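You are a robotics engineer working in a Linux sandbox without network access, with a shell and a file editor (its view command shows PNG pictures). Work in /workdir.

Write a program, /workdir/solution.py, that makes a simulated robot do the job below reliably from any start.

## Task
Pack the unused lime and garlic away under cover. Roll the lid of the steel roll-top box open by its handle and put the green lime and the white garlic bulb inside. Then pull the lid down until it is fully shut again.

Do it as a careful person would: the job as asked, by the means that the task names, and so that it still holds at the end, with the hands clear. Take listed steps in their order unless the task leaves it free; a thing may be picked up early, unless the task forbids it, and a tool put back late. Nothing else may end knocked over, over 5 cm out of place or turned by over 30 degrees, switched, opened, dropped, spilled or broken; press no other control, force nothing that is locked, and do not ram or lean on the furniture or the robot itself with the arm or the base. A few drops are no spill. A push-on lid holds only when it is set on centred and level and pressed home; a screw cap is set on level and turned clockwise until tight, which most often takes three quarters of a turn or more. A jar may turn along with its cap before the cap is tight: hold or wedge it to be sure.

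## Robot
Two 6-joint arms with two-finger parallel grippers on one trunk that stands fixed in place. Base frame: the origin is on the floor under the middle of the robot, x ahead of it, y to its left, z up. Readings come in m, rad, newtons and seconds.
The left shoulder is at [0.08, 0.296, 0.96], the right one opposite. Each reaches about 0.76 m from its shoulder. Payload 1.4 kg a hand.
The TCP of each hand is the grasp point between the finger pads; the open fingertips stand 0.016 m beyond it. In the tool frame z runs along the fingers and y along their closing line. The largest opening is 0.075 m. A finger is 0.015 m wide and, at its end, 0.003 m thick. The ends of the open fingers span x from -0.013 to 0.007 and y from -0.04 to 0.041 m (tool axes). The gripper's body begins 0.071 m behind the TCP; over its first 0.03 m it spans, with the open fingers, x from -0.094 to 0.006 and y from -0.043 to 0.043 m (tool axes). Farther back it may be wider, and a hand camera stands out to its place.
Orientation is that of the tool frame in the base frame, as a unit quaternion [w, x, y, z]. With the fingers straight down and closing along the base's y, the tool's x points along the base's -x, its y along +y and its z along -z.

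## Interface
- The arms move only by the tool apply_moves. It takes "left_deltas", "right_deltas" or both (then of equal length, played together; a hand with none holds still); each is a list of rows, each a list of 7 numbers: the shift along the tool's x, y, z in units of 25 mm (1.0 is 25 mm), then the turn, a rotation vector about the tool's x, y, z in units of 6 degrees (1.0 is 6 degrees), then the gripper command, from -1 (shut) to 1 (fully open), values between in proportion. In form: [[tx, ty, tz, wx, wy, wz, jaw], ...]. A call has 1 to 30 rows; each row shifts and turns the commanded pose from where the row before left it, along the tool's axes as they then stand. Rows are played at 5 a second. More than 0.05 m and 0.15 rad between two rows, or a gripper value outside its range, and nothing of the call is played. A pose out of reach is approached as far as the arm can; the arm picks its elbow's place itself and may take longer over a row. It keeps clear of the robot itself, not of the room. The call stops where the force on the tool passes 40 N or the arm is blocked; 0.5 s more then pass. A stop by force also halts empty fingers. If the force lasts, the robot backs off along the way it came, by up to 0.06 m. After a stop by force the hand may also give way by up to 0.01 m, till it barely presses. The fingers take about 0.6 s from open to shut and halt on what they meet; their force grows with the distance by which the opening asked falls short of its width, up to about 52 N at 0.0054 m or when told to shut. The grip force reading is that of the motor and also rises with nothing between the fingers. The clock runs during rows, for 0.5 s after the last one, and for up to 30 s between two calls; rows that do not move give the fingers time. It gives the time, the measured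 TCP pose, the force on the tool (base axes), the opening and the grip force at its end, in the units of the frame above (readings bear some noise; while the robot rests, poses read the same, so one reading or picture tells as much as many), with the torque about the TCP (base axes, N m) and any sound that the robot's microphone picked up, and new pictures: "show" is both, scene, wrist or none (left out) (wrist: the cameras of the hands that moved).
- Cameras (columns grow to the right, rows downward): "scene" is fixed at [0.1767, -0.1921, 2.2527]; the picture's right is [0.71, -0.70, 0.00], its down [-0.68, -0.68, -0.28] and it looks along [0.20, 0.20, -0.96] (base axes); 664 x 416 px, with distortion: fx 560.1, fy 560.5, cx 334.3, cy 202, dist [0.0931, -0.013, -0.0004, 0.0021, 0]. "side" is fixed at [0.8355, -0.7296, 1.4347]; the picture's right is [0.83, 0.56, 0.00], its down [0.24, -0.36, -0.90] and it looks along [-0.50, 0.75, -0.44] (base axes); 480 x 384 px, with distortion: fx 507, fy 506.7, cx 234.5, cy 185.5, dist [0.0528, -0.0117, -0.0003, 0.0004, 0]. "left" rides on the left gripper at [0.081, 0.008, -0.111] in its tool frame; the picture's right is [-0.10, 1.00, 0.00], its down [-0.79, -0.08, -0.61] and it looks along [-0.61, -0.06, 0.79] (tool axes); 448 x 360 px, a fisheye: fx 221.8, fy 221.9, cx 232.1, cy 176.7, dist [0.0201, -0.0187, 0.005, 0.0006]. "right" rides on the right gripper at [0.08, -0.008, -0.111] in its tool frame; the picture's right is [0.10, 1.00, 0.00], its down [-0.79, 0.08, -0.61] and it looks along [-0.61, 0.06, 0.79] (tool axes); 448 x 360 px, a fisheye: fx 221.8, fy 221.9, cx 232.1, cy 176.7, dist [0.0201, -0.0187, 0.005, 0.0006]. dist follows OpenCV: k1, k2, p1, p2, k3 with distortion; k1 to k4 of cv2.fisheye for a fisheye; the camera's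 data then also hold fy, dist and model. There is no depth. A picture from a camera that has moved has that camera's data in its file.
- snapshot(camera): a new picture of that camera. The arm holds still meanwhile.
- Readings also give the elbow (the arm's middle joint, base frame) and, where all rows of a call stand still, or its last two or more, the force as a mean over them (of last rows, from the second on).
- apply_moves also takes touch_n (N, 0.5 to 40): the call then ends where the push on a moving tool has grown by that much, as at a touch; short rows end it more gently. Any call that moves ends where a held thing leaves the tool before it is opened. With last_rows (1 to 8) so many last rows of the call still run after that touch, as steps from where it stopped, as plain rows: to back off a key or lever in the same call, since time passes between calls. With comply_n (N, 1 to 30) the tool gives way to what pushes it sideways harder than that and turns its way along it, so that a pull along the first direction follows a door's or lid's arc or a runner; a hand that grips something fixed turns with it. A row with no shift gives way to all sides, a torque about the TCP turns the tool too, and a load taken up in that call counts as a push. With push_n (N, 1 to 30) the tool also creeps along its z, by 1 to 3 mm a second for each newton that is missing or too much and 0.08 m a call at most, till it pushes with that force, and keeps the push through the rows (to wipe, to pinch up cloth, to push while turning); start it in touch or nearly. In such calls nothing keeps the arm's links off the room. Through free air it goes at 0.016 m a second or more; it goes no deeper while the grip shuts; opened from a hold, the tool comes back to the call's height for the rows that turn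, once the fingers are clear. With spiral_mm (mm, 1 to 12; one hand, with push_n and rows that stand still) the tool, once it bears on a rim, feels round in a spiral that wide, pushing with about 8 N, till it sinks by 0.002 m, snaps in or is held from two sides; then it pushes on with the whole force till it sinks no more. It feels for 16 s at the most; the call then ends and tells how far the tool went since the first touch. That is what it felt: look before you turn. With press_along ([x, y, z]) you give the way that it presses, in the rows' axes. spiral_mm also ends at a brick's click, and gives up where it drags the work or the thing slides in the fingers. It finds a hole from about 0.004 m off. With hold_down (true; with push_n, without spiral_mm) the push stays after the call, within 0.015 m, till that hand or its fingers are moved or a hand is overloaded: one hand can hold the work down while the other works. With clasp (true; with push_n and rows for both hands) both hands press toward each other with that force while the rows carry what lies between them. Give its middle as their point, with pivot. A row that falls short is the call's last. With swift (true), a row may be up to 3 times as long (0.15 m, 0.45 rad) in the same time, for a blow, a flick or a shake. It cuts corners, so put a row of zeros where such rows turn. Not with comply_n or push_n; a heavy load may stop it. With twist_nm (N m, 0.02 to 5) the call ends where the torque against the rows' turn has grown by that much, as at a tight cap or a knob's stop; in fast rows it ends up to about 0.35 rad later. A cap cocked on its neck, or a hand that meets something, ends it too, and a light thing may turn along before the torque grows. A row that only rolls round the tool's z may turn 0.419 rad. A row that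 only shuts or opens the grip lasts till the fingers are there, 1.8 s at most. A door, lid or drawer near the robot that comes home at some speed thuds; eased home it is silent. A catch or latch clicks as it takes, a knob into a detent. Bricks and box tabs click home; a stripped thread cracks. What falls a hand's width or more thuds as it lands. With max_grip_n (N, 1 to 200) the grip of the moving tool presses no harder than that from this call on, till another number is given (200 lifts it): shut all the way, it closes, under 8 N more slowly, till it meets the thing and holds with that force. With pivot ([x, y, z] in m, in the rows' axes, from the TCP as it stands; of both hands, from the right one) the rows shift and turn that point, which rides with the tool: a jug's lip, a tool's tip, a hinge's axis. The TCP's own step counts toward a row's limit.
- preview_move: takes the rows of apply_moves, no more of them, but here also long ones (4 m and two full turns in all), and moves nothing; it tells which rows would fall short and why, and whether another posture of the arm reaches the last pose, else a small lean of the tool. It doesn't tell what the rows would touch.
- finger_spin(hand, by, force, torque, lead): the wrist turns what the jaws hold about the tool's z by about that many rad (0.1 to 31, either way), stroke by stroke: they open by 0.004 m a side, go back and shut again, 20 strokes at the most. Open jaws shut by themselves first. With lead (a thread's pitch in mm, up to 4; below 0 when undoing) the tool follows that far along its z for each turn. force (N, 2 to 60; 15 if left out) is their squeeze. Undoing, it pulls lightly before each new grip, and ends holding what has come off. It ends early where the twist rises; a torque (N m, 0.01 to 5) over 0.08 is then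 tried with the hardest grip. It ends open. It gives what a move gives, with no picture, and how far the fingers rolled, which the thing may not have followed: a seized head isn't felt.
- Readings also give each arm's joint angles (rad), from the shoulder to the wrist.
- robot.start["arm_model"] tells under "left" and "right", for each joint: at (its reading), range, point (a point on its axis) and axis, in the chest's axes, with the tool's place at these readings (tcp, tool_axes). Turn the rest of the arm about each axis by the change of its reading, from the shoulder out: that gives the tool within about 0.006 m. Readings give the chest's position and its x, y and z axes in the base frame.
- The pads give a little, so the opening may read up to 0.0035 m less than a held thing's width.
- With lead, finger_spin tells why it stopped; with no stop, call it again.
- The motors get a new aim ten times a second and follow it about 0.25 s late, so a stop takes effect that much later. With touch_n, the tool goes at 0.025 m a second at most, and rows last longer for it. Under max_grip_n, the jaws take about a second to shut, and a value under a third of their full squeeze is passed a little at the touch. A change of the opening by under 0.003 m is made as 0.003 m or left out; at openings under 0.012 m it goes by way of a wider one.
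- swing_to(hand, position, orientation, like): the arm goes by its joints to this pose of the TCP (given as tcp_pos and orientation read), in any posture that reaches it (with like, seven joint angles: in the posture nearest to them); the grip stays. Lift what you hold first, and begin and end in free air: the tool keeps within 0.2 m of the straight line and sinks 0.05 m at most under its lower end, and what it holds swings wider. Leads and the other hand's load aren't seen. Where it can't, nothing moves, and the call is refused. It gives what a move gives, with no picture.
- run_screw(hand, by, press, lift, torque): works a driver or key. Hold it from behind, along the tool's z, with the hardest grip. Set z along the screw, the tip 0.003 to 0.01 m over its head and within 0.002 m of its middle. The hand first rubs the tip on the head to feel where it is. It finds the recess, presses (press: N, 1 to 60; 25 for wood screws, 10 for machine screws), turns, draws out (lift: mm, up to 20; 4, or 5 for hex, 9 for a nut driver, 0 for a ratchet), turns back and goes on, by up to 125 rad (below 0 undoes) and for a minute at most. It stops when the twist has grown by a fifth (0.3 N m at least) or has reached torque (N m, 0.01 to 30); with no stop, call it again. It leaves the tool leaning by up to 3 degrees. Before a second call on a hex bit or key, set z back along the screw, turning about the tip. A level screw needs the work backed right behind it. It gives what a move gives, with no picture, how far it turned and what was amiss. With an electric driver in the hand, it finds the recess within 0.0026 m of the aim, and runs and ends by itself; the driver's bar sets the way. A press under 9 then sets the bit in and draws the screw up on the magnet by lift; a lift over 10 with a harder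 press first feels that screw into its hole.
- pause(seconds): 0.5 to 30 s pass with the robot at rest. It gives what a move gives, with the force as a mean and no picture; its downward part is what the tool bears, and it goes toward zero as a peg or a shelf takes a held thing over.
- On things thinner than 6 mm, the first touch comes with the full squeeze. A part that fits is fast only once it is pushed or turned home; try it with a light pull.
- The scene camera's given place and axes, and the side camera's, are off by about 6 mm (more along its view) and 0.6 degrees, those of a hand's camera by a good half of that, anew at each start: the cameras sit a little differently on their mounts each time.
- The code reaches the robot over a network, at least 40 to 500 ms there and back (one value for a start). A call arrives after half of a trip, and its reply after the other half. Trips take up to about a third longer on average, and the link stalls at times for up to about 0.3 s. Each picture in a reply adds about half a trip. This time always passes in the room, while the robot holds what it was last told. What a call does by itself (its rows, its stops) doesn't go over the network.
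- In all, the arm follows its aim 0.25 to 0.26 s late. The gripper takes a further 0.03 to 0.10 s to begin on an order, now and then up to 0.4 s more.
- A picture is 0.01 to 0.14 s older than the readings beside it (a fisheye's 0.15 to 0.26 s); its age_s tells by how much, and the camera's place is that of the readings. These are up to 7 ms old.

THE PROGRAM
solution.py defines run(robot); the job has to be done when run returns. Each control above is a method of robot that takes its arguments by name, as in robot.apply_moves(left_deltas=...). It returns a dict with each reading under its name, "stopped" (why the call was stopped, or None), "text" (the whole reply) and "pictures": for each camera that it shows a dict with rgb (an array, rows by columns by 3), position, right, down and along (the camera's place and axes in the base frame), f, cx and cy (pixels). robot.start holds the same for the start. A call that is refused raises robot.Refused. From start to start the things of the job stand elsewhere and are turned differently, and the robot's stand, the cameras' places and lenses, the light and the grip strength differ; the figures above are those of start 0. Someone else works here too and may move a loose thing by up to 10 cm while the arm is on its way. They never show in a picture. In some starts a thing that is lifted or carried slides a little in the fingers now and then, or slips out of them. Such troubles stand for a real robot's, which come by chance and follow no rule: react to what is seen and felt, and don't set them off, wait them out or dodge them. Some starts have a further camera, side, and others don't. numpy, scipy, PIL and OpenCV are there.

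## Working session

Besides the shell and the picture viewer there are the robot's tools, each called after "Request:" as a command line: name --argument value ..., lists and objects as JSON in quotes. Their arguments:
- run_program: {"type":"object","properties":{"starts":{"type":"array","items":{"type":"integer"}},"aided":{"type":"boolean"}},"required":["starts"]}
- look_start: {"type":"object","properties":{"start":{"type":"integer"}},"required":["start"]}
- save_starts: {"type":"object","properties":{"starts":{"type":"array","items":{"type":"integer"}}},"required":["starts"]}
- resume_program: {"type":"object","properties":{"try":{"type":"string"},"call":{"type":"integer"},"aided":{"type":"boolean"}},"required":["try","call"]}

Start 0 reads:
time: 0.0
left_tcp_pos: [0.3001, 0.2458, 0.8845]
left_orientation: [0.003, 0.0, 1.0, 0.002]
left_contact_force: [-0.4, 0.7, 0.0]
left_torque: [-0.03, -0.01, -0.02]
left_width: 0.075
left_grasp_force: 0.1
left_joint angles: [0.19, 0.133, 0.0, 2.072, 0.932, 1.574, 0.192]
left_elbow: [0.1139, 0.2901, 1.2219]
right_tcp_pos: [0.2934, -0.3757, 0.8839]
right_orientation: [0.003, 0.001, 1.0, 0.002]
right_contact_force: [-0.7, 0.8, -0.5]
right_torque: [-0.01, -0.02, -0.01]
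right_width: 0.075
right_grasp_force: 0.0
right_joint angles: [-0.269, 0.129, 0.0, 2.077, 0.932, 1.566, -0.267]
right_elbow: [0.1119, -0.314, 1.2221]
chest position: [-0.0, -0.0001, 0.96]
chest axes: [[1.0, 0.0, 0.0], [0.0, 1.0, 0.0], [0.0, 0.0, 1.0]]
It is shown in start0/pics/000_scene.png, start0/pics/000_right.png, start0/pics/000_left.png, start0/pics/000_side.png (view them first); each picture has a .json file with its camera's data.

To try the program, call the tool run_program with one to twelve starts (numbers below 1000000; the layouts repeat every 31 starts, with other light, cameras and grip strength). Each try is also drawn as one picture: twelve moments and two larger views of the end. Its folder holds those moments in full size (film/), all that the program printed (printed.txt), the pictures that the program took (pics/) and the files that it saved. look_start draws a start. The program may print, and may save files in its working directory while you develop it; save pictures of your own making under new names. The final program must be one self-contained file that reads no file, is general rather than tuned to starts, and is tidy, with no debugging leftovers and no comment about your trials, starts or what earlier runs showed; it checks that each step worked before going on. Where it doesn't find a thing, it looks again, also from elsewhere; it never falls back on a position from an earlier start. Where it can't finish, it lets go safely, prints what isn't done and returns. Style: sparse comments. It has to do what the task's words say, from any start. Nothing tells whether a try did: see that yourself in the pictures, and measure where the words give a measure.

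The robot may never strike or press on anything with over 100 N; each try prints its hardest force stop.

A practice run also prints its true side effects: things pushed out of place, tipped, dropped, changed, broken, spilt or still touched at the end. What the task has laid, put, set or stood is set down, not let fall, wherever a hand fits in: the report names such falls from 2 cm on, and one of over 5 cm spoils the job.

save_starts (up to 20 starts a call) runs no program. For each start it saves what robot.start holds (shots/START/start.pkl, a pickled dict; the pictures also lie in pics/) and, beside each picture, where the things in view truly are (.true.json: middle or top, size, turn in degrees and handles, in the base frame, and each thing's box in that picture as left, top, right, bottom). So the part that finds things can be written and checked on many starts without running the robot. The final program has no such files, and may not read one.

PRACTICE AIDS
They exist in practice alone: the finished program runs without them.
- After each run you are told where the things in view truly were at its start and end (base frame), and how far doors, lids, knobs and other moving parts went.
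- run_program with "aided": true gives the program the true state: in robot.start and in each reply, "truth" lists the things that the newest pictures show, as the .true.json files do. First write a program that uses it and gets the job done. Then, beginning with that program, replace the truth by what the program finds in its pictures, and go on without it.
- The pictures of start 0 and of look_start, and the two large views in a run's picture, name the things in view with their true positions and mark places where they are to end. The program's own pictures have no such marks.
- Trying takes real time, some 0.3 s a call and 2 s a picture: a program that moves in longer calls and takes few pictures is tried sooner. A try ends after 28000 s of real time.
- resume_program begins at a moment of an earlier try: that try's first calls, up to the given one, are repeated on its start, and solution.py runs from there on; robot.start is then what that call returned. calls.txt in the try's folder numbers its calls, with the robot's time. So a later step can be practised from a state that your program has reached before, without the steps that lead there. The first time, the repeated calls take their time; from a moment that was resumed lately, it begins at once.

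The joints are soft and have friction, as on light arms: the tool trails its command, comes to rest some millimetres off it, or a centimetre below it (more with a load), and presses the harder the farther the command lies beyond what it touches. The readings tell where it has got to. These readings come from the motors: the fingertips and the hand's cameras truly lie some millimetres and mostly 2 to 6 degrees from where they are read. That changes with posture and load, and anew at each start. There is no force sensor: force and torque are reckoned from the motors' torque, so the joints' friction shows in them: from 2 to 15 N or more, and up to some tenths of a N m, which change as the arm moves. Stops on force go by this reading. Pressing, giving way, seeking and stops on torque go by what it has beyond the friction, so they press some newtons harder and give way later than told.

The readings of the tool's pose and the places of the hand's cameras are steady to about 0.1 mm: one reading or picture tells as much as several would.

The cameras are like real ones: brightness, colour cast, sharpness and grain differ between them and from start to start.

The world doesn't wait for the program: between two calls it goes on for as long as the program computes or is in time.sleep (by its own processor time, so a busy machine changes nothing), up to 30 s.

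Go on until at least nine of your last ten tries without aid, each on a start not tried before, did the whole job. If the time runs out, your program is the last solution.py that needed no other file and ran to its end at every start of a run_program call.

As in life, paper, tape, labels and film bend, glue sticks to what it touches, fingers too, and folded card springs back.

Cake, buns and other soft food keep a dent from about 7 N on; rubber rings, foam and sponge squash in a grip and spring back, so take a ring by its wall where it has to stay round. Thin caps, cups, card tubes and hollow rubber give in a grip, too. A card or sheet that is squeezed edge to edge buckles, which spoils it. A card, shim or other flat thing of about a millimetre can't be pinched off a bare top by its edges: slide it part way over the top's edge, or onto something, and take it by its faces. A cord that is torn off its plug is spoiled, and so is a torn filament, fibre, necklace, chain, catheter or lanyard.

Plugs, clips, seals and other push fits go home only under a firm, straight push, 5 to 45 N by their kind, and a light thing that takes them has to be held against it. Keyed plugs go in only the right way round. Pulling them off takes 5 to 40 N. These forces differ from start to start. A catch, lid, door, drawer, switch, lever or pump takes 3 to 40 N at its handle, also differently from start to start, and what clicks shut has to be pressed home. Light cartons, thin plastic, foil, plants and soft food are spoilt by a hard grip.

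```bash
cd /workdir; ls -laR . | head -50; cat start0/pics/*.json; nproc; python3 -c "import cv2, scipy, numpy; print(cv2.__version__, scipy.__version__, numpy.__version__)"; pip list 2>/dev/null
```

```text
.:
total 16
drwxr-xr-x  4 agent agent 4096 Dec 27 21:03 .
drwxr-xr-x 22 root  root  4096 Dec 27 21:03 ..
drwxr-xr-x  2 agent agent 4096 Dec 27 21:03 pics
drwxr-xr-x  3 agent agent 4096 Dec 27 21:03 start0

./pics:
total 8
drwxr-xr-x 2 agent agent 4096 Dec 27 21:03 .
drwxr-xr-x 4 agent agent 4096 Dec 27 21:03 ..

./start0:
total 12
drwxr-xr-x 3 agent agent 4096 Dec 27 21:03 .
drwxr-xr-x 4 agent agent 4096 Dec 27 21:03 ..
drwxr-xr-x 2 agent agent 4096 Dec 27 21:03 pics

./start0/pics:
total 1212
drwxr-xr-x 2 agent agent   4096 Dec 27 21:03 .
drwxr-xr-x 3 agent agent   4096 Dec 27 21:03 ..
-rw-r--r-- 1 agent agent    273 Jan  1  1970 000_left.json
-rw-r--r-- 1 agent agent 224687 Jan  1  1970 000_left.png
-rw-r--r-- 1 agent agent    273 Jan  1  1970 000_right.json
-rw-r--r-- 1 agent agent 228573 Jan  1  1970 000_right.png
-rw-r--r-- 1 agent agent    275 Jan  1  1970 000_scene.json
-rw-r--r-- 1 agent agent 461481 Jan  1  1970 000_scene.png
-rw-r--r-- 1 agent agent    277 Jan  1  1970 000_side.json
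-rw-r--r-- 1 agent agent 298476 Jan  1  1970 000_side.png
{"position": [0.2185, 0.2535, 0.995], "right": [0.0966, 0.9953, 0.0035], "down": [0.7836, -0.0782, 0.6162], "along": [0.6136, -0.0567, -0.7875], "f": 221.8, "cx": 232.1, "cy": 176.7, "fy": 221.9, "dist": [0.0201, -0.0187, 0.005, 0.0006], "model": "fisheye", "age_s": 0.171}{"position": [0.2127, -0.3844, 0.9946], "right": [-0.0959, 0.9954, 0.0026], "down": [0.7845, 0.074, 0.6157], "along": [0.6127, 0.0611, -0.7879], "f": 221.8, "cx": 232.1, "cy": 176.7, "fy": 221.9, "dist": [0.0201, -0.0187, 0.005, 0.0006], "model": "fisheye", "age_s": 0.242}{"position": [0.1767, -0.1921, 2.2527], "right": [0.7094, -0.7048, 0.0], "down": [-0.6766, -0.6811, -0.2799], "along": [0.1973, 0.1986, -0.96], "f": 560.1, "cx": 334.3, "cy": 202.0, "fy": 560.5, "dist": [0.0931, -0.013, -0.0004, 0.0021, 0], "model": "radial", "age_s": 0.096}{"position": [0.8355, -0.7296, 1.4347], "right": [0.8304, 0.5572, 0.0], "down": [0.2433, -0.3626, -0.8996], "along": [-0.5012, 0.7471, -0.4366], "f": 507.0, "cx": 234.5, "cy": 185.5, "fy": 506.7, "dist": [0.0528, -0.0117, -0.0003, 0.0004, 0], "model": "radial", "age_s": 0.107}2
4.12.0 1.16.1 2.3.5
```

View /workdir/start0/pics/000_scene.png

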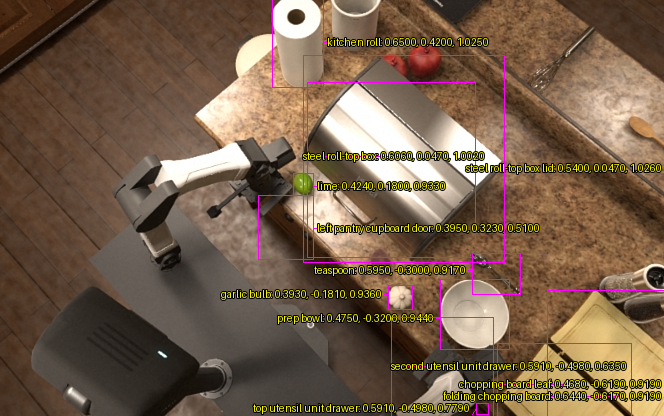

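View /workdir/start0/pics/000_side.png

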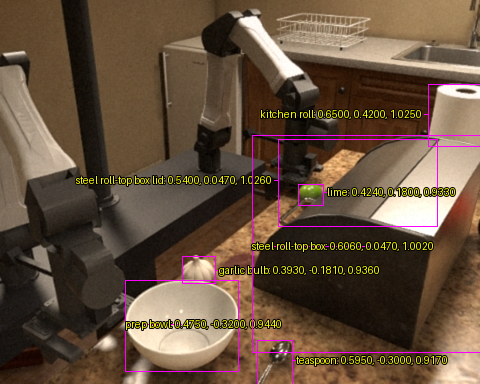

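View /workdir/start0/pics/000_left.png

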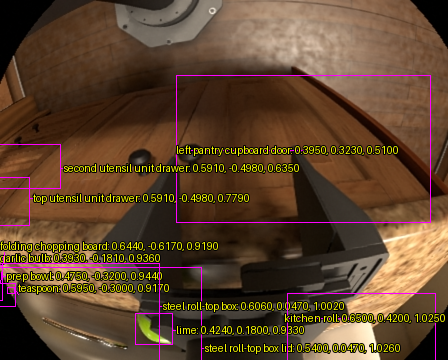

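View /workdir/start0/pics/000_right.png

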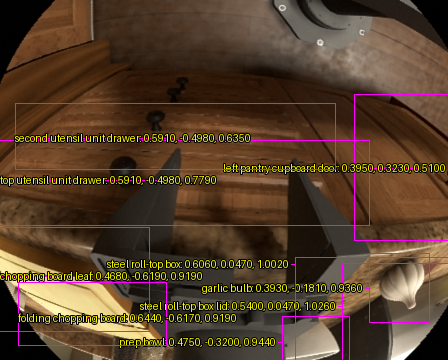

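Request:
save_starts --starts '[0,1,2,3,4,5,6,7,8,9,10,11,12,13,14,15,16,17,18,19]'

```text
shots/0: start.pkl, pics/000_scene.true.json, pics/000_right.true.json, pics/000_left.true.json, pics/000_side.true.json
shots/1: start.pkl, pics/000_scene.true.json, pics/000_right.true.json, pics/000_left.true.json
shots/2: start.pkl, pics/000_scene.true.json, pics/000_right.true.json, pics/000_left.true.json, pics/000_side.true.json
shots/3: start.pkl, pics/000_scene.true.json, pics/000_right.true.json, pics/000_left.true.json, pics/000_side.true.json
shots/4: start.pkl, pics/000_scene.true.json, pics/000_right.true.json, pics/000_left.true.json, pics/000_side.true.json
shots/5: start.pkl, pics/000_scene.true.json, pics/000_right.true.json, pics/000_left.true.json, pics/000_side.true.json
shots/6: start.pkl, pics/000_scene.true.json, pics/000_right.true.json, pics/000_left.true.json, pics/000_side.true.json
shots/7: start.pkl, pics/000_scene.true.json, pics/000_right.true.json, pics/000_left.true.json, pics/000_side.true.json
shots/8: start.pkl, pics/000_scene.true.json, pics/000_right.true.json, pics/000_left.true.json, pics/000_side.true.json
shots/9: start.pkl, pics/000_scene.true.json, pics/000_right.true.json, pics/000_left.true.json, pics/000_side.true.json
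shots/10: start.pkl, pics/000_scene.true.json, pics/000_right.true.json, pics/000_left.true.json, pics/000_side.true.json
shots/11: start.pkl, pics/000_scene.true.json, pics/000_right.true.json, pics/000_left.true.json, pics/000_side.true.json
shots/12: start.pkl, pics/000_scene.true.json, pics/000_right.true.json, pics/000_left.true.json, pics/000_side.true.json
shots/13: start.pkl, pics/000_scene.true.json, pics/000_right.true.json, pics/000_left.true.json, pics/000_side.true.json
shots/14: start.pkl, pics/000_scene.true.json, pics/000_right.true.json, pics/000_left.true.json, pics/000_side.true.json
shots/15: start.pkl, pics/000_scene.true.json, pics/000_right.true.json, pics/000_left.true.json, pics/000_side.true.json
shots/16: start.pkl, pics/000_scene.true.json, pics/000_right.true.json, pics/000_left.true.json, pics/000_side.true.json
shots/17: start.pkl, pics/000_scene.true.json, pics/000_right.true.json, pics/000_left.true.json, pics/000_side.true.json
shots/18: start.pkl, pics/000_scene.true.json, pics/000_right.true.json, pics/000_left.true.json, pics/000_side.true.json
shots/19: start.pkl, pics/000_scene.true.json, pics/000_right.true.json, pics/000_left.true.json, pics/000_side.true.json
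```

```bash
cd /workdir; ls shots/0 shots/0/pics; cat shots/0/pics/000_scene.true.json; echo; python3 -c "
import pickle,pprint
d=pickle.load(open('shots/0/start.pkl','rb'))
for k,v in d.items():
    if k=='pictures':
        for c,p in v.items(): print(c,{a:(b if a!='rgb' else b.shape) for a,b in p.items()})
    else: print(k,':'); pprint.pprint(v,width=200)
"
```

```text
shots/0:
pics
start.pkl

shots/0/pics:
000_left.json
000_left.png
000_left.true.json
000_right.json
000_right.png
000_right.true.json
000_scene.json
000_scene.png
000_scene.true.json
000_side.json
000_side.png
000_side.true.json
{"time_s": 0.0, "things": [{"name": "steel roll-top box lid", "centre": [0.54, 0.047, 1.026], "handles": [[0.449, 0.047, 0.963]], "moves": "turns", "axis": [0.0, 1.0, 0.0], "pivot": [0.65, 0.047, 0.92], "now": -0.0, "shut_open": [0.0, 78.0], "box": [307, 82, 475, 257]}, {"name": "lime", "centre": [0.424, 0.18, 0.933], "size": [0.059, 0.048, 0.046], "yaw": -107.0, "tilt": 0, "foot_top_z": [0.91, 0.956], "box": [293, 173, 313, 195]}, {"name": "garlic bulb", "centre": [0.393, -0.181, 0.936], "size": [0.056, 0.056, 0.052], "yaw": -43.0, "tilt": 3, "foot_top_z": [0.908, 0.964], "box": [388, 285, 412, 309]}, {"name": "prep bowl", "centre": [0.475, -0.32, 0.944], "size": [0.15, 0.148, 0.068], "yaw": 90.0, "tilt": 0, "foot_top_z": [0.91, 0.978], "box": [440, 279, 509, 349]}, {"name": "chopping board leaf", "centre": [0.468, -0.619, 0.919], "handles": [[0.388, -0.62, 0.921]], "moves": "turns", "axis": [0.0, 1.0, 0.0], "pivot": [0.556, -0.62, 0.929], "now": -0.0, "shut_open": [180.0, 0.0], "box": [497, 343, 631, 422]}, {"name": "teaspoon", "centre": [0.595, -0.3, 0.917], "size": [0.14, 0.029, 0.014], "yaw": 94.0, "tilt": 0, "foot_top_z": [0.91, 0.924], "handles": [[0.596, -0.319, 0.917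]], "box": [472, 253, 520, 294]}, {"name": "top utensil unit drawer", "centre": [0.591, -0.498, 0.779], "handles": [[0.362, -0.498, 0.797]], "moves": "slides", "axis": [-1.0, 0.0, 0.0], "now": 0.0, "shut_open": [0.0, 0.47], "box": [476, 403, 488, 414]}, {"name": "left pantry cupboard door", "centre": [0.395, 0.323, 0.51], "handles": [[0.362, 0.188, 0.747]], "moves": "turns", "axis": [0.0, 0.0, -1.0], "pivot": [0.386, 0.495, 0.509], "now": 0.0, "shut_open": [0.0, 108.0], "box": [258, 195, 313, 259]}, {"name": "steel roll-top box", "centre": [0.606, 0.047, 1.002], "size": [0.38, 0.262, 0.185], "yaw": -90.0, "tilt": 0, "foot_top_z": [0.91, 1.095], "box": [303, 55, 504, 262]}, {"name": "second utensil unit drawer", "centre": [0.591, -0.498, 0.635], "handles": [[0.362, -0.498, 0.653]], "moves": "slides", "axis": [-1.0, 0.0, 0.0], "now": 0.0, "shut_open": [0.0, 0.47], "box": [391, 317, 493, 418]}, {"name": "kitchen roll", "centre": [0.65, 0.42, 1.025], "size": [0.112, 0.112, 0.23], "yaw": 90.0, "tilt": 0, "foot_top_z": [0.91, 1.14], "box": [272, -5, 323, 87]}, {"name": "folding chopping board", "centre": [0.644, -0.617, 0.919], "size": [0.278, 0.16, 0.019], "yaw": 90.0, "tilt": 0, "foot_top_z": [0.91, 0.929], "handles": [[0.717, -0.615, 0.919]], "box": [547, 290, 690, 424]}]}
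stopped :
None
text :
('time: 0.0\n'
 'left_tcp_pos: [0.3001, 0.2458, 0.8845]\n'
 'left_orientation: [0.003, 0.0, 1.0, 0.002]\n'
 'left_contact_force: [-0.4, 0.7, 0.0]\n'
 'left_torque: [-0.03, -0.01, -0.02]\n'
 'left_width: 0.075\n'
 'left_grasp_force: 0.1\n'
 'left_joint angles: [0.19, 0.133, 0.0, 2.072, 0.932, 1.574, 0.192]\n'
 'left_elbow: [0.1139, 0.2901, 1.2219]\n'
 'right_tcp_pos: [0.2934, -0.3757, 0.8839]\n'
 'right_orientation: [0.003, 0.001, 1.0, 0.002]\n'
 'right_contact_force: [-0.7, 0.8, -0.5]\n'
 'right_torque: [-0.01, -0.02, -0.01]\n'
 'right_width: 0.075\n'
 'right_grasp_force: 0.0\n'
 'right_joint angles: [-0.269, 0.129, 0.0, 2.077, 0.932, 1.566, -0.267]\n'
 'right_elbow: [0.1119, -0.314, 1.2221]\n'
 'chest position: [-0.0, -0.0001, 0.96]\n'
 'chest axes: [[1.0, 0.0, 0.0], [0.0, 1.0, 0.0], [0.0, 0.0, 1.0]]')
time :
0.0
left_tcp_pos :
[0.3001, 0.2458, 0.8845]
left_orientation :
[0.003, 0.0, 1.0, 0.002]
left_contact_force :
[-0.4, 0.7, 0.0]
left_torque :
[-0.03, -0.01, -0.02]
left_width :
0.075
left_grasp_force :
0.1
left_joint angles :
[0.19, 0.133, 0.0, 2.072, 0.932, 1.574, 0.192]
left_elbow :
[0.1139, 0.2901, 1.2219]
right_tcp_pos :
[0.2934, -0.3757, 0.8839]
right_orientation :
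[0.003, 0.001, 1.0, 0.002]
right_contact_force :
[-0.7, 0.8, -0.5]
right_torque :
[-0.01, -0.02, -0.01]
right_width :
0.075
right_grasp_force :
0.0
right_joint angles :
[-0.269, 0.129, 0.0, 2.077, 0.932, 1.566, -0.267]
right_elbow :
[0.1119, -0.314, 1.2221]
chest position :
[-0.0, -0.0001, 0.96]
chest axes :
[[1.0, 0.0, 0.0], [0.0, 1.0, 0.0], [0.0, 0.0, 1.0]]
scene {'position': array([ 0.1767, -0.1921,  2.2527]), 'right': array([ 0.7094, -0.7048,  0.    ]), 'down': array([-0.6766, -0.6811, -0.2799]), 'along': array([ 0.1973,  0.1986, -0.96  ]), 'f': 560.1, 'cx': 334.3, 'cy': 202.0, 'fy': 560.5, 'dist': array([ 0.0931, -0.013 , -0.0004,  0.0021,  0.    ]), 'model': 'radial', 'age_s': 0.096, 'rgb': (416, 664, 3)}
right {'position': array([ 0.2127, -0.3844,  0.9946]), 'right': array([-0.0959,  0.9954,  0.0026]), 'down': array([0.7845, 0.074 , 0.6157]), 'along': array([ 0.6127,  0.0611, -0.7879]), 'f': 221.8, 'cx': 232.1, 'cy': 176.7, 'fy': 221.9, 'dist': array([ 0.0201, -0.0187,  0.005 ,  0.0006]), 'model': 'fisheye', 'age_s': 0.242, 'rgb': (360, 448, 3)}
left {'position': array([0.2185, 0.2535, 0.995 ]), 'right': array([0.0966, 0.9953, 0.0035]), 'down': array([ 0.7836, -0.0782,  0.6162]), 'along': array([ 0.6136, -0.0567, -0.7875]), 'f': 221.8, 'cx': 232.1, 'cy': 176.7, 'fy': 221.9, 'dist': array([ 0.0201, -0.0187,  0.005 ,  0.0006]), 'model': 'fisheye', 'age_s': 0.171, 'rgb': (360, 448, 3)}
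side {'position': array([ 0.8355, -0.7296,  1.4347]), 'right': array([0.8304, 0.5572, 0.    ]), 'down': array([ 0.2433, -0.3626, -0.8996]), 'along': array([-0.5012,  0.7471, -0.4366]), 'f': 507.0, 'cx': 234.5, 'cy': 185.5, 'fy': 506.7, 'dist': array([ 0.0528, -0.0117, -0.0003,  0.0004,  0.    ]), 'model': 'radial', 'age_s': 0.107, 'rgb': (384, 480, 3)}
arm_model :
{'left': {'at': [0.19042, 0.13265, 0.0, 2.07136, 0.93235, 1.57499, 0.19111],
          'axis': [[0.0, 0.0, -1.0], [0.1893, 0.9819, 0.0], [0.0, 0.0, 0.0], [0.1893, 0.9819, 0.0], [0.1893, 0.9819, 0.0], [0.9819, -0.1893, 0.0052], [-0.0059, -0.0032, 1.0]],
          'point': [[0.06, 0.3, -0.0409], [0.0796, 0.2962, 0.0], [0.0796, 0.2962, 0.0], [0.1139, 0.2896, 0.2617], [0.3427, 0.2455, 0.1651], [0.3819, 0.2379, 0.0913], [0.3433, 0.2455, 0.0558]],
          'range': [[-2.58309, 3.01942], [-1.53589, 2.05949], [0.0, 0.0], [0.03491, 3.05433], [-1.53589, 1.53589], [0.03491, 3.10669], [-2.05949, 2.05949]],
          'slides': [False, False, False, False, False, False, False],
          'tcp': [0.3001, 0.2459, -0.0755],
          'tool_axes': [[-1.0, -0.0007, -0.0059], [-0.0008, 1.0, 0.0032], [0.0059, 0.0032, -1.0]]},
 'right': {'at': [-0.2693, 0.12863, 0.0, 2.07781, 0.93166, 1.56626, -0.26773],
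           'axis': [[0.0, 0.0, 1.0], [0.266, 0.964, 0.0], [0.0, 0.0, 0.0], [0.266, 0.964, 0.0], [0.266, 0.964, 0.0], [-0.964, 0.266, -0.0035], [0.0046, 0.0035, -1.0]],
           'point': [[0.06, -0.3, -0.0409], [0.0793, -0.3053, 0.0], [0.0793, -0.3053, 0.0], [0.1119, -0.3143, 0.2618], [0.3363, -0.3762, 0.1646], [0.3746, -0.3868, 0.0908], [0.3367, -0.3762, 0.0553]],
           'range': [[-2.58309, 3.01942], [-1.53589, 2.05949], [0.0, 0.0], [0.03491, 3.05433], [-1.53589, 1.53589], [0.03491, 3.10669], [-2.05949, 2.05949]],
           'slides': [False, False, False, False, False, False, False],
           'tcp': [0.2933, -0.3757, -0.0759],
           'tool_axes': [[-1.0, 0.0016, -0.0046], [0.0016, 1.0, 0.0035], [0.0046, 0.0035, -1.0]]}}
```

Request:
save_starts --starts '[20,21,22,23,24,25,26,27,28,29,30,31,32,33,34,35,36,37,38,39]'

```text
shots/20: start.pkl, pics/000_scene.true.json, pics/000_right.true.json, pics/000_left.true.json, pics/000_side.true.json
shots/21: start.pkl, pics/000_scene.true.json, pics/000_right.true.json, pics/000_left.true.json, pics/000_side.true.json
shots/22: start.pkl, pics/000_scene.true.json, pics/000_right.true.json, pics/000_left.true.json, pics/000_side.true.json
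shots/23: start.pkl, pics/000_scene.true.json, pics/000_right.true.json, pics/000_left.true.json, pics/000_side.true.json
shots/24: start.pkl, pics/000_scene.true.json, pics/000_right.true.json, pics/000_left.true.json, pics/000_side.true.json
shots/25: start.pkl, pics/000_scene.true.json, pics/000_right.true.json, pics/000_left.true.json, pics/000_side.true.json
shots/26: start.pkl, pics/000_scene.true.json, pics/000_right.true.json, pics/000_left.true.json, pics/000_side.true.json
shots/27: start.pkl, pics/000_scene.true.json, pics/000_right.true.json, pics/000_left.true.json, pics/000_side.true.json
shots/28: start.pkl, pics/000_scene.true.json, pics/000_right.true.json, pics/000_left.true.json, pics/000_side.true.json
shots/29: start.pkl, pics/000_scene.true.json, pics/000_right.true.json, pics/000_left.true.json, pics/000_side.true.json
shots/30: start.pkl, pics/000_scene.true.json, pics/000_right.true.json, pics/000_left.true.json, pics/000_side.true.json
shots/31: start.pkl, pics/000_scene.true.json, pics/000_right.true.json, pics/000_left.true.json, pics/000_side.true.json
shots/32: start.pkl, pics/000_scene.true.json, pics/000_right.true.json, pics/000_left.true.json, pics/000_side.true.json
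shots/33: start.pkl, pics/000_scene.true.json, pics/000_right.true.json, pics/000_left.true.json, pics/000_side.true.json
shots/34: start.pkl, pics/000_scene.true.json, pics/000_right.true.json, pics/000_left.true.json, pics/000_side.true.json
shots/35: start.pkl, pics/000_scene.true.json, pics/000_right.true.json, pics/000_left.true.json, pics/000_side.true.json
shots/36: start.pkl, pics/000_scene.true.json, pics/000_right.true.json, pics/000_left.true.json, pics/000_side.true.json
shots/37: start.pkl, pics/000_scene.true.json, pics/000_right.true.json, pics/000_left.true.json, pics/000_side.true.json
shots/38: start.pkl, pics/000_scene.true.json, pics/000_right.true.json, pics/000_left.true.json, pics/000_side.true.json
shots/39: start.pkl, pics/000_scene.true.json, pics/000_right.true.json, pics/000_left.true.json, pics/000_side.true.json
```

```bash
cd /workdir; mkdir -p dev; cat > dev/summ.py <<'E'
import pickle,json,glob,numpy as np,cv2
ims=[]
for s in range(40):
    d=pickle.load(open(f'shots/{s}/start.pkl','rb'))
    T={}
    for f in glob.glob(f'shots/{s}/pics/*.true.json'):
        for t in json.load(open(f))['things']: T[t['name']]=t
    g=lambda n,k:T.get(n,{}).get(k)
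    print(s,'box',g('steel roll-top box','centre'),g('steel roll-top box','size'),g('steel roll-top box','yaw'),'h',g('steel roll-top box lid','handles'),g('steel roll-top box lid','pivot'),g('steel roll-top box lid','shut_open'),g('steel roll-top box lid','now'))
    print('    lime',g('lime','centre'),g('lime','size'),g('lime','yaw'),'gar',g('garlic bulb','centre'),g('garlic bulb','size'),g('garlic bulb','tilt'), 'L',d['left_tcp_pos'],'R',d['right_tcp_pos'])
    p=d['pictures']['scene'];print('    cam',p['position'],p['along'],p['rgb'].shape,p['f'], 'side' in d['pictures'] and d['pictures']['side']['position'])
    print('    ',[ (n,t['centre'][:2]) for n,t in T.items() if 'roll-top' not in n and n not in('lime','garlic bulb') and 'drawer' not in n and 'door' not in n])
    ims.append(cv2.putText(cv2.resize(p['rgb'][...,::-1],(664,416)).copy(),str(s),(10,30),0,1,(0,255,255),2))
for k in range(0,40,6):
    a=ims[k:k+6]; a+= [np.zeros_like(ims[0])]*(6-len(a))
    cv2.imwrite(f'dev/m{k//6}.png',np.vstack([np.hstack(a[i:i+2]) for i in (0,2,4)]))
E
python3 dev/summ.py
```

```text
0 box [0.606, 0.047, 1.002] [0.38, 0.262, 0.185] -90.0 h [[0.449, 0.047, 0.963]] [0.65, 0.047, 0.92] [0.0, 78.0] -0.0
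    lime [0.424, 0.18, 0.933] [0.059, 0.048, 0.046] -107.0 gar [0.393, -0.181, 0.936] [0.056, 0.056, 0.052] 3 L [0.3001, 0.2458, 0.8845] R [0.2934, -0.3757, 0.8839]
    cam [ 0.1767 -0.1921  2.2527] [ 0.1973  0.1986 -0.96  ] (416, 664, 3) 560.1 [ 0.8355 -0.7296  1.4347]
     [('prep bowl', [0.475, -0.32]), ('chopping board leaf', [0.468, -0.619]), ('teaspoon', [0.595, -0.3]), ('kitchen roll', [0.65, 0.42]), ('folding chopping board', [0.644, -0.617])]
1 box [0.631, -0.022, 1.002] [0.38, 0.262, 0.185] -90.0 h [[0.474, -0.022, 0.963]] [0.675, -0.022, 0.92] [0.0, 78.0] -0.0
    lime [0.507, 0.244, 0.933] [0.059, 0.048, 0.046] -28.0 gar [0.393, -0.155, 0.936] [0.056, 0.056, 0.052] 3 L [0.2997, 0.246, 0.8845] R [0.2986, -0.2443, 0.8843]
    cam [0.4048 0.1062 1.9086] [ 0.0206 -0.0661 -0.9976] (416, 664, 3) 506.3 False
     [('prep bowl', [0.475, -0.32]), ('teaspoon', [0.595, -0.3]), ('chopping board leaf', [0.468, -0.619]), ('kitchen roll', [0.65, 0.42])]
2 box None None None h [[0.474, -0.074, 0.963]] [0.675, -0.074, 0.92] [0.0, 78.0] -0.0
    lime [0.424, 0.127, 0.933] [0.059, 0.048, 0.046] -15.0 gar [0.4, -0.171, 0.936] [0.056, 0.056, 0.052] 3 L [0.3002, 0.2437, 0.8851] R [0.2927, -0.378, 0.8844]
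    cam [ 0.3923 -0.1197  1.9408] [ 0.0297  0.1292 -0.9912] (416, 664, 3) 560.1 [0.491  0.5461 1.6847]
     [('prep bowl', [0.475, -0.37]), ('teaspoon', [0.595, -0.35]), ('chopping board leaf', [0.468, -0.669]), ('kitchen roll', [0.65, 0.37])]
3 box None None None h [[0.474, -0.077, 0.963]] [0.675, -0.077, 0.92] [0.0, 78.0] -0.0
    lime [0.378, 0.157, 0.933] [0.059, 0.048, 0.046] -46.0 gar [0.387, -0.245, 0.936] [0.056, 0.056, 0.052] 3 L [0.2931, 0.3777, 0.8849] R [0.2917, -0.3775, 0.8841]
    cam [ 0.3294 -0.3029  1.9311] [ 0.0752  0.3061 -0.949 ] (416, 664, 3) 560.1 [ 0.8713 -0.7452  1.3327]
     [('prep bowl', [0.475, -0.37]), ('teaspoon', [0.595, -0.35]), ('chopping board leaf', [0.468, -0.669]), ('kitchen roll', [0.65, 0.37])]
4 box [0.631, -0.123, 1.002] [0.38, 0.262, 0.185] -90.0 h [[0.474, -0.123, 0.963]] [0.675, -0.123, 0.92] [0.0, 78.0] -0.0
    lime [0.47, 0.12, 0.933] [0.059, 0.048, 0.046] 138.0 gar [0.442, -0.266, 0.936] [0.056, 0.056, 0.052] 3 L [0.2994, 0.2441, 0.8851] R [0.2967, -0.2468, 0.8844]
    cam [0.3918 0.1698 2.275 ] [ 0.0278 -0.1768 -0.9839] (416, 664, 3) 560.1 [ 0.3728 -0.8251  1.3663]
     [('prep bowl', [0.475, -0.42]), ('teaspoon', [0.595, -0.4]), ('kitchen roll', [0.65, 0.32])]
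5 box [0.631, -0.17, 1.002] [0.38, 0.262, 0.185] -90.0 h [[0.474, -0.17, 0.963]] [0.675, -0.17, 0.92] [0.0, 78.0] -0.0
    lime [0.451, 0.022, 0.933] [0.059, 0.048, 0.046] -122.0 gar [0.38, -0.217, 0.936] [0.056, 0.056, 0.052] 3 L [0.3005, 0.2436, 0.8847] R [0.2929, -0.3781, 0.8844]
    cam [0.467  0.0802 1.9416] [-0.068  -0.1743 -0.9823] (416, 664, 3) 560.1 [ 0.6364 -0.8719  1.3434]
     [('prep bowl', [0.475, -0.47]), ('teaspoon', [0.595, -0.45]), ('kitchen roll', [0.65, 0.27]), ('chopping board leaf', [0.468, -0.769])]
6 box [0.65, -0.057, 1.002] [0.38, 0.262, 0.185] -96.0 h [[0.494, -0.04, 0.963]] [0.694, -0.062, 0.92] [0.0, 78.0] -0.0
    lime [0.403, 0.123, 0.933] [0.059, 0.048, 0.046] 26.0 gar [0.44, -0.15, 0.936] [0.056, 0.056, 0.052] 3 L [0.2992, 0.2432, 0.8844] R [0.2991, -0.2463, 0.8843]
    cam [0.2646 0.2447 1.9027] [ 0.1991 -0.2697 -0.9421] (416, 664, 3) 500.0 [ 0.1645 -0.2385  2.2508]
     [('prep bowl', [0.475, -0.37]), ('teaspoon', [0.595, -0.35]), ('kitchen roll', [0.65, 0.37])]
7 box None None None h [[0.474, -0.072, 0.963]] [0.675, -0.072, 0.92] [0.0, 78.0] -0.0
    lime [0.413, 0.192, 0.933] [0.059, 0.048, 0.046] -178.0 gar [0.399, -0.199, 0.936] [0.056, 0.056, 0.052] 3 L [0.2928, 0.3788, 0.8844] R [0.2921, -0.3779, 0.8844]
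    cam [0.3932 0.2526 1.9576] [-0.0065 -0.2803 -0.9599] (416, 664, 3) 560.1 [ 0.6842 -0.8426  1.3181]
     [('prep bowl', [0.475, -0.37]), ('teaspoon', [0.595, -0.35]), ('chopping board leaf', [0.468, -0.669]), ('kitchen roll', [0.65, 0.37])]
8 box None None None h [[0.474, -0.074, 0.963]] [0.675, -0.074, 0.92] [0.0, 78.0] -0.0
    lime [0.459, 0.209, 0.933] [0.059, 0.048, 0.046] 81.0 gar [0.405, -0.175, 0.936] [0.056, 0.056, 0.052] 3 L [0.2989, 0.2462, 0.8871] R [0.2919, -0.3775, 0.8841]
    cam [0.4211 0.1922 1.9111] [-0.0093 -0.2266 -0.974 ] (416, 664, 3) 560.1 [0.2694 0.6935 1.4401]
     [('prep bowl', [0.475, -0.37]), ('teaspoon', [0.595, -0.35]), ('chopping board leaf', [0.468, -0.669]), ('kitchen roll', [0.65, 0.37])]
9 box None None None h [[0.474, -0.057, 0.963]] [0.675, -0.057, 0.92] [0.0, 78.0] -0.0
    lime [0.494, 0.175, 0.933] [0.059, 0.048, 0.046] 90.0 gar [0.387, -0.191, 0.936] [0.056, 0.056, 0.052] 3 L [0.2999, 0.2434, 0.8853] R [0.2943, -0.3769, 0.8847]
    cam [0.4082 0.1676 1.9176] [ 0.0173 -0.1963 -0.9804] (416, 664, 3) 560.1 [0.4352 0.7204 1.4421]
     [('prep bowl', [0.475, -0.37]), ('teaspoon', [0.595, -0.35]), ('chopping board leaf', [0.468, -0.669]), ('kitchen roll', [0.65, 0.37])]
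10 box None None None h [[0.474, -0.059, 0.963]] [0.675, -0.059, 0.92] [0.0, 78.0] -0.0
    lime [0.435, 0.16, 0.933] [0.059, 0.048, 0.046] -33.0 gar [0.409, -0.211, 0.936] [0.056, 0.056, 0.052] 3 L [0.2992, 0.2467, 0.8848] R [0.2937, -0.3788, 0.8849]
    cam [ 0.3897 -0.0579  1.9436] [ 0.0294  0.0692 -0.9972] (416, 664, 3) 560.1 [ 0.7636 -0.7981  1.4037]
     [('prep bowl', [0.475, -0.37]), ('teaspoon', [0.595, -0.35]), ('chopping board leaf', [0.468, -0.669]), ('kitchen roll', [0.65, 0.37])]
11 box [0.631, -0.008, 1.002] [0.38, 0.262, 0.185] -90.0 h [[0.474, -0.008, 0.963]] [0.675, -0.008, 0.92] [0.0, 78.0] -0.0
    lime [0.471, 0.256, 0.933] [0.059, 0.048, 0.046] -139.0 gar [0.383, -0.174, 0.936] [0.056, 0.056, 0.052] 3 L [0.2984, 0.2426, 0.8857] R [0.2924, -0.3773, 0.8845]
    cam [ 0.3962 -0.2008  1.9532] [ 0.1078  0.2592 -0.9598] (416, 664, 3) 558.5 [ 0.5863 -0.8553  1.4023]
     [('prep bowl', [0.475, -0.32]), ('chopping board leaf', [0.468, -0.619]), ('teaspoon', [0.595, -0.3]), ('kitchen roll', [0.65, 0.42]), ('folding chopping board', [0.644, -0.617])]
12 box [0.631, -0.001, 1.002] [0.38, 0.262, 0.185] -90.0 h [[0.474, -0.001, 0.963]] [0.675, -0.001, 0.92] [0.0, 78.0] -0.0
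    lime [0.42, 0.135, 0.933] [0.059, 0.048, 0.046] -87.0 gar [0.424, -0.122, 0.936] [0.056, 0.056, 0.052] 3 L [0.2985, 0.2445, 0.886] R [0.3032, -0.2466, 0.8856]
    cam [0.4149 0.0668 1.9042] [ 0.0258 -0.0467 -0.9986] (416, 664, 3) 531.3 [0.3313 1.1453 2.1485]
     [('prep bowl', [0.477, -0.32]), ('teaspoon', [0.595, -0.3]), ('chopping board leaf', [0.468, -0.619]), ('kitchen roll', [0.65, 0.42])]
13 box [0.631, -0.043, 1.002] [0.38, 0.262, 0.185] -90.0 h [[0.474, -0.043, 0.963]] [0.675, -0.043, 0.92] [0.0, 78.0] -0.0
    lime [0.433, 0.118, 0.933] [0.059, 0.048, 0.046] -33.0 gar [0.439, -0.165, 0.936] [0.056, 0.056, 0.052] 3 L [0.2994, 0.2463, 0.8847] R [0.2996, -0.2445, 0.8844]
    cam [0.4572 0.2463 2.2494] [-0.0474 -0.1982 -0.979 ] (416, 664, 3) 560.1 [ 0.7665 -0.7117  1.3936]
     [('prep bowl', [0.475, -0.37]), ('teaspoon', [0.595, -0.35]), ('kitchen roll', [0.65, 0.37])]
14 box [0.631, -0.017, 1.002] [0.38, 0.262, 0.185] -90.0 h [[0.474, -0.017, 0.963]] [0.675, -0.017, 0.92] [0.0, 78.0] -0.0
    lime [0.446, 0.166, 0.933] [0.059, 0.048, 0.046] 59.0 gar [0.414, -0.143, 0.936] [0.056, 0.056, 0.052] 3 L [0.2995, 0.2437, 0.8853] R [0.2996, -0.2437, 0.8846]
    cam [ 0.422  -0.0965  1.9004] [ 0.0077  0.1477 -0.989 ] (416, 664, 3) 560.1 [ 0.7268 -0.6967  1.4209]
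     [('prep bowl', [0.475, -0.37]), ('teaspoon', [0.595, -0.35]), ('kitchen roll', [0.65, 0.37])]
15 box [0.581, 0.022, 1.002] [0.38, 0.262, 0.185] -90.0 h [[0.424, 0.022, 0.963]] [0.625, 0.022, 0.92] [0.0, 78.0] -0.0
    lime [0.377, 0.158, 0.933] [0.059, 0.048, 0.046] -23.0 gar [0.352, -0.169, 0.936] [0.056, 0.056, 0.052] 3 L [0.3032, 0.301, 1.0333] R [0.2369, -0.4628, 1.0347]
    cam [ 0.3429 -0.0272  1.9748] [ 0.0262  0.0661 -0.9975] (416, 664, 3) 560.1 [ 0.6604 -1.2165  1.4683]
     [('prep bowl', [0.425, -0.37]), ('chopping board leaf', [0.418, -0.669]), ('kitchen roll', [0.6, 0.37]), ('teaspoon', [0.545, -0.35]), ('folding chopping board', [0.594, -0.667])]
16 box None None None h [[0.474, -0.057, 0.963]] [0.675, -0.057, 0.92] [0.0, 78.0] -0.0
    lime [0.519, 0.186, 0.933] [0.059, 0.048, 0.046] -108.0 gar [0.384, -0.182, 0.936] [0.056, 0.056, 0.052] 3 L [0.2984, 0.2444, 0.8849] R [0.2917, -0.3771, 0.8845]
    cam [ 0.408  -0.1433  1.949 ] [ 0.0721  0.1813 -0.9808] (416, 664, 3) 560.1 [0.6125 0.7743 1.2254]
     [('prep bowl', [0.475, -0.37]), ('teaspoon', [0.595, -0.35]), ('chopping board leaf', [0.468, -0.669]), ('kitchen roll', [0.65, 0.37])]
17 box None None None h [[0.474, -0.033, 0.963]] [0.675, -0.033, 0.92] [0.0, 78.0] -0.0
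    lime [0.406, 0.127, 0.933] [0.059, 0.048, 0.046] 38.0 gar [0.397, -0.167, 0.936] [0.056, 0.056, 0.052] 3 L [0.2994, 0.2436, 0.8855] R [0.2922, -0.378, 0.8845]
    cam [0.4144 0.2517 1.8785] [-0.0385 -0.3277 -0.944 ] (416, 664, 3) 560.1 [ 0.577  -0.8779  1.3065]
     [('prep bowl', [0.475, -0.37]), ('teaspoon', [0.595, -0.35]), ('chopping board leaf', [0.468, -0.669]), ('kitchen roll', [0.65, 0.37])]
18 box [0.631, -0.033, 1.002] [0.38, 0.262, 0.185] -90.0 h [[0.474, -0.033, 0.963]] [0.675, -0.033, 0.92] [0.0, 78.0] -0.0
    lime [0.432, 0.178, 0.933] [0.059, 0.048, 0.046] 89.0 gar [0.425, -0.242, 0.936] [0.056, 0.056, 0.052] 3 L [0.3001, 0.2439, 0.8854] R [0.2996, -0.2465, 0.8843]
    cam [0.4017 0.0141 1.9111] [ 0.0093 -0.0227 -0.9997] (416, 664, 3) 510.3 [ 0.427  -1.1161  1.4831]
     [('prep bowl', [0.475, -0.37]), ('teaspoon', [0.595, -0.35]), ('kitchen roll', [0.65, 0.37])]
19 box [0.631, -0.036, 1.002] [0.38, 0.262, 0.185] -90.0 h [[0.474, -0.036, 0.963]] [0.675, -0.036, 0.92] [0.0, 78.0] -0.0
    lime [0.432, 0.102, 0.933] [0.059, 0.048, 0.046] -167.0 gar [0.389, -0.105, 0.936] [0.056, 0.056, 0.052] 3 L [0.2983, 0.2445, 0.8842] R [0.2969, -0.2467, 0.8844]
    cam [0.4186 0.0812 1.9168] [-0.0113 -0.0998 -0.9949] (416, 664, 3) 560.1 [0.7353 1.1278 1.2944]
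     [('prep bowl', [0.475, -0.37]), ('teaspoon', [0.595, -0.35]), ('kitchen roll', [0.65, 0.37])]
20 box None None None h [[0.474, -0.018, 0.963]] [0.675, -0.018, 0.92] [0.0, 78.0] -0.0
    lime [0.431, 0.092, 0.933] [0.059, 0.048, 0.046] 54.0 gar [0.378, -0.16, 0.936] [0.056, 0.056, 0.052] 3 L [0.2993, 0.246, 0.885] R [0.292, -0.3786, 0.8846]
    cam [0.4286 0.2667 1.8783] [-0.0336 -0.3567 -0.9336] (416, 664, 3) 560.1 [ 0.9265 -0.0271  2.2005]Traceback (most recent call last):
  File "/workdir/dev/summ.py", line 12, in <module>
    print('    ',[ (n,t['centre'][:2]) for n,t in T.items() if 'roll-top' not in n and n not in('lime','garlic bulb') and 'drawer' not in n and 'door' not in n])
                      ~^^^^^^^^^^
KeyError: 'centre'
```

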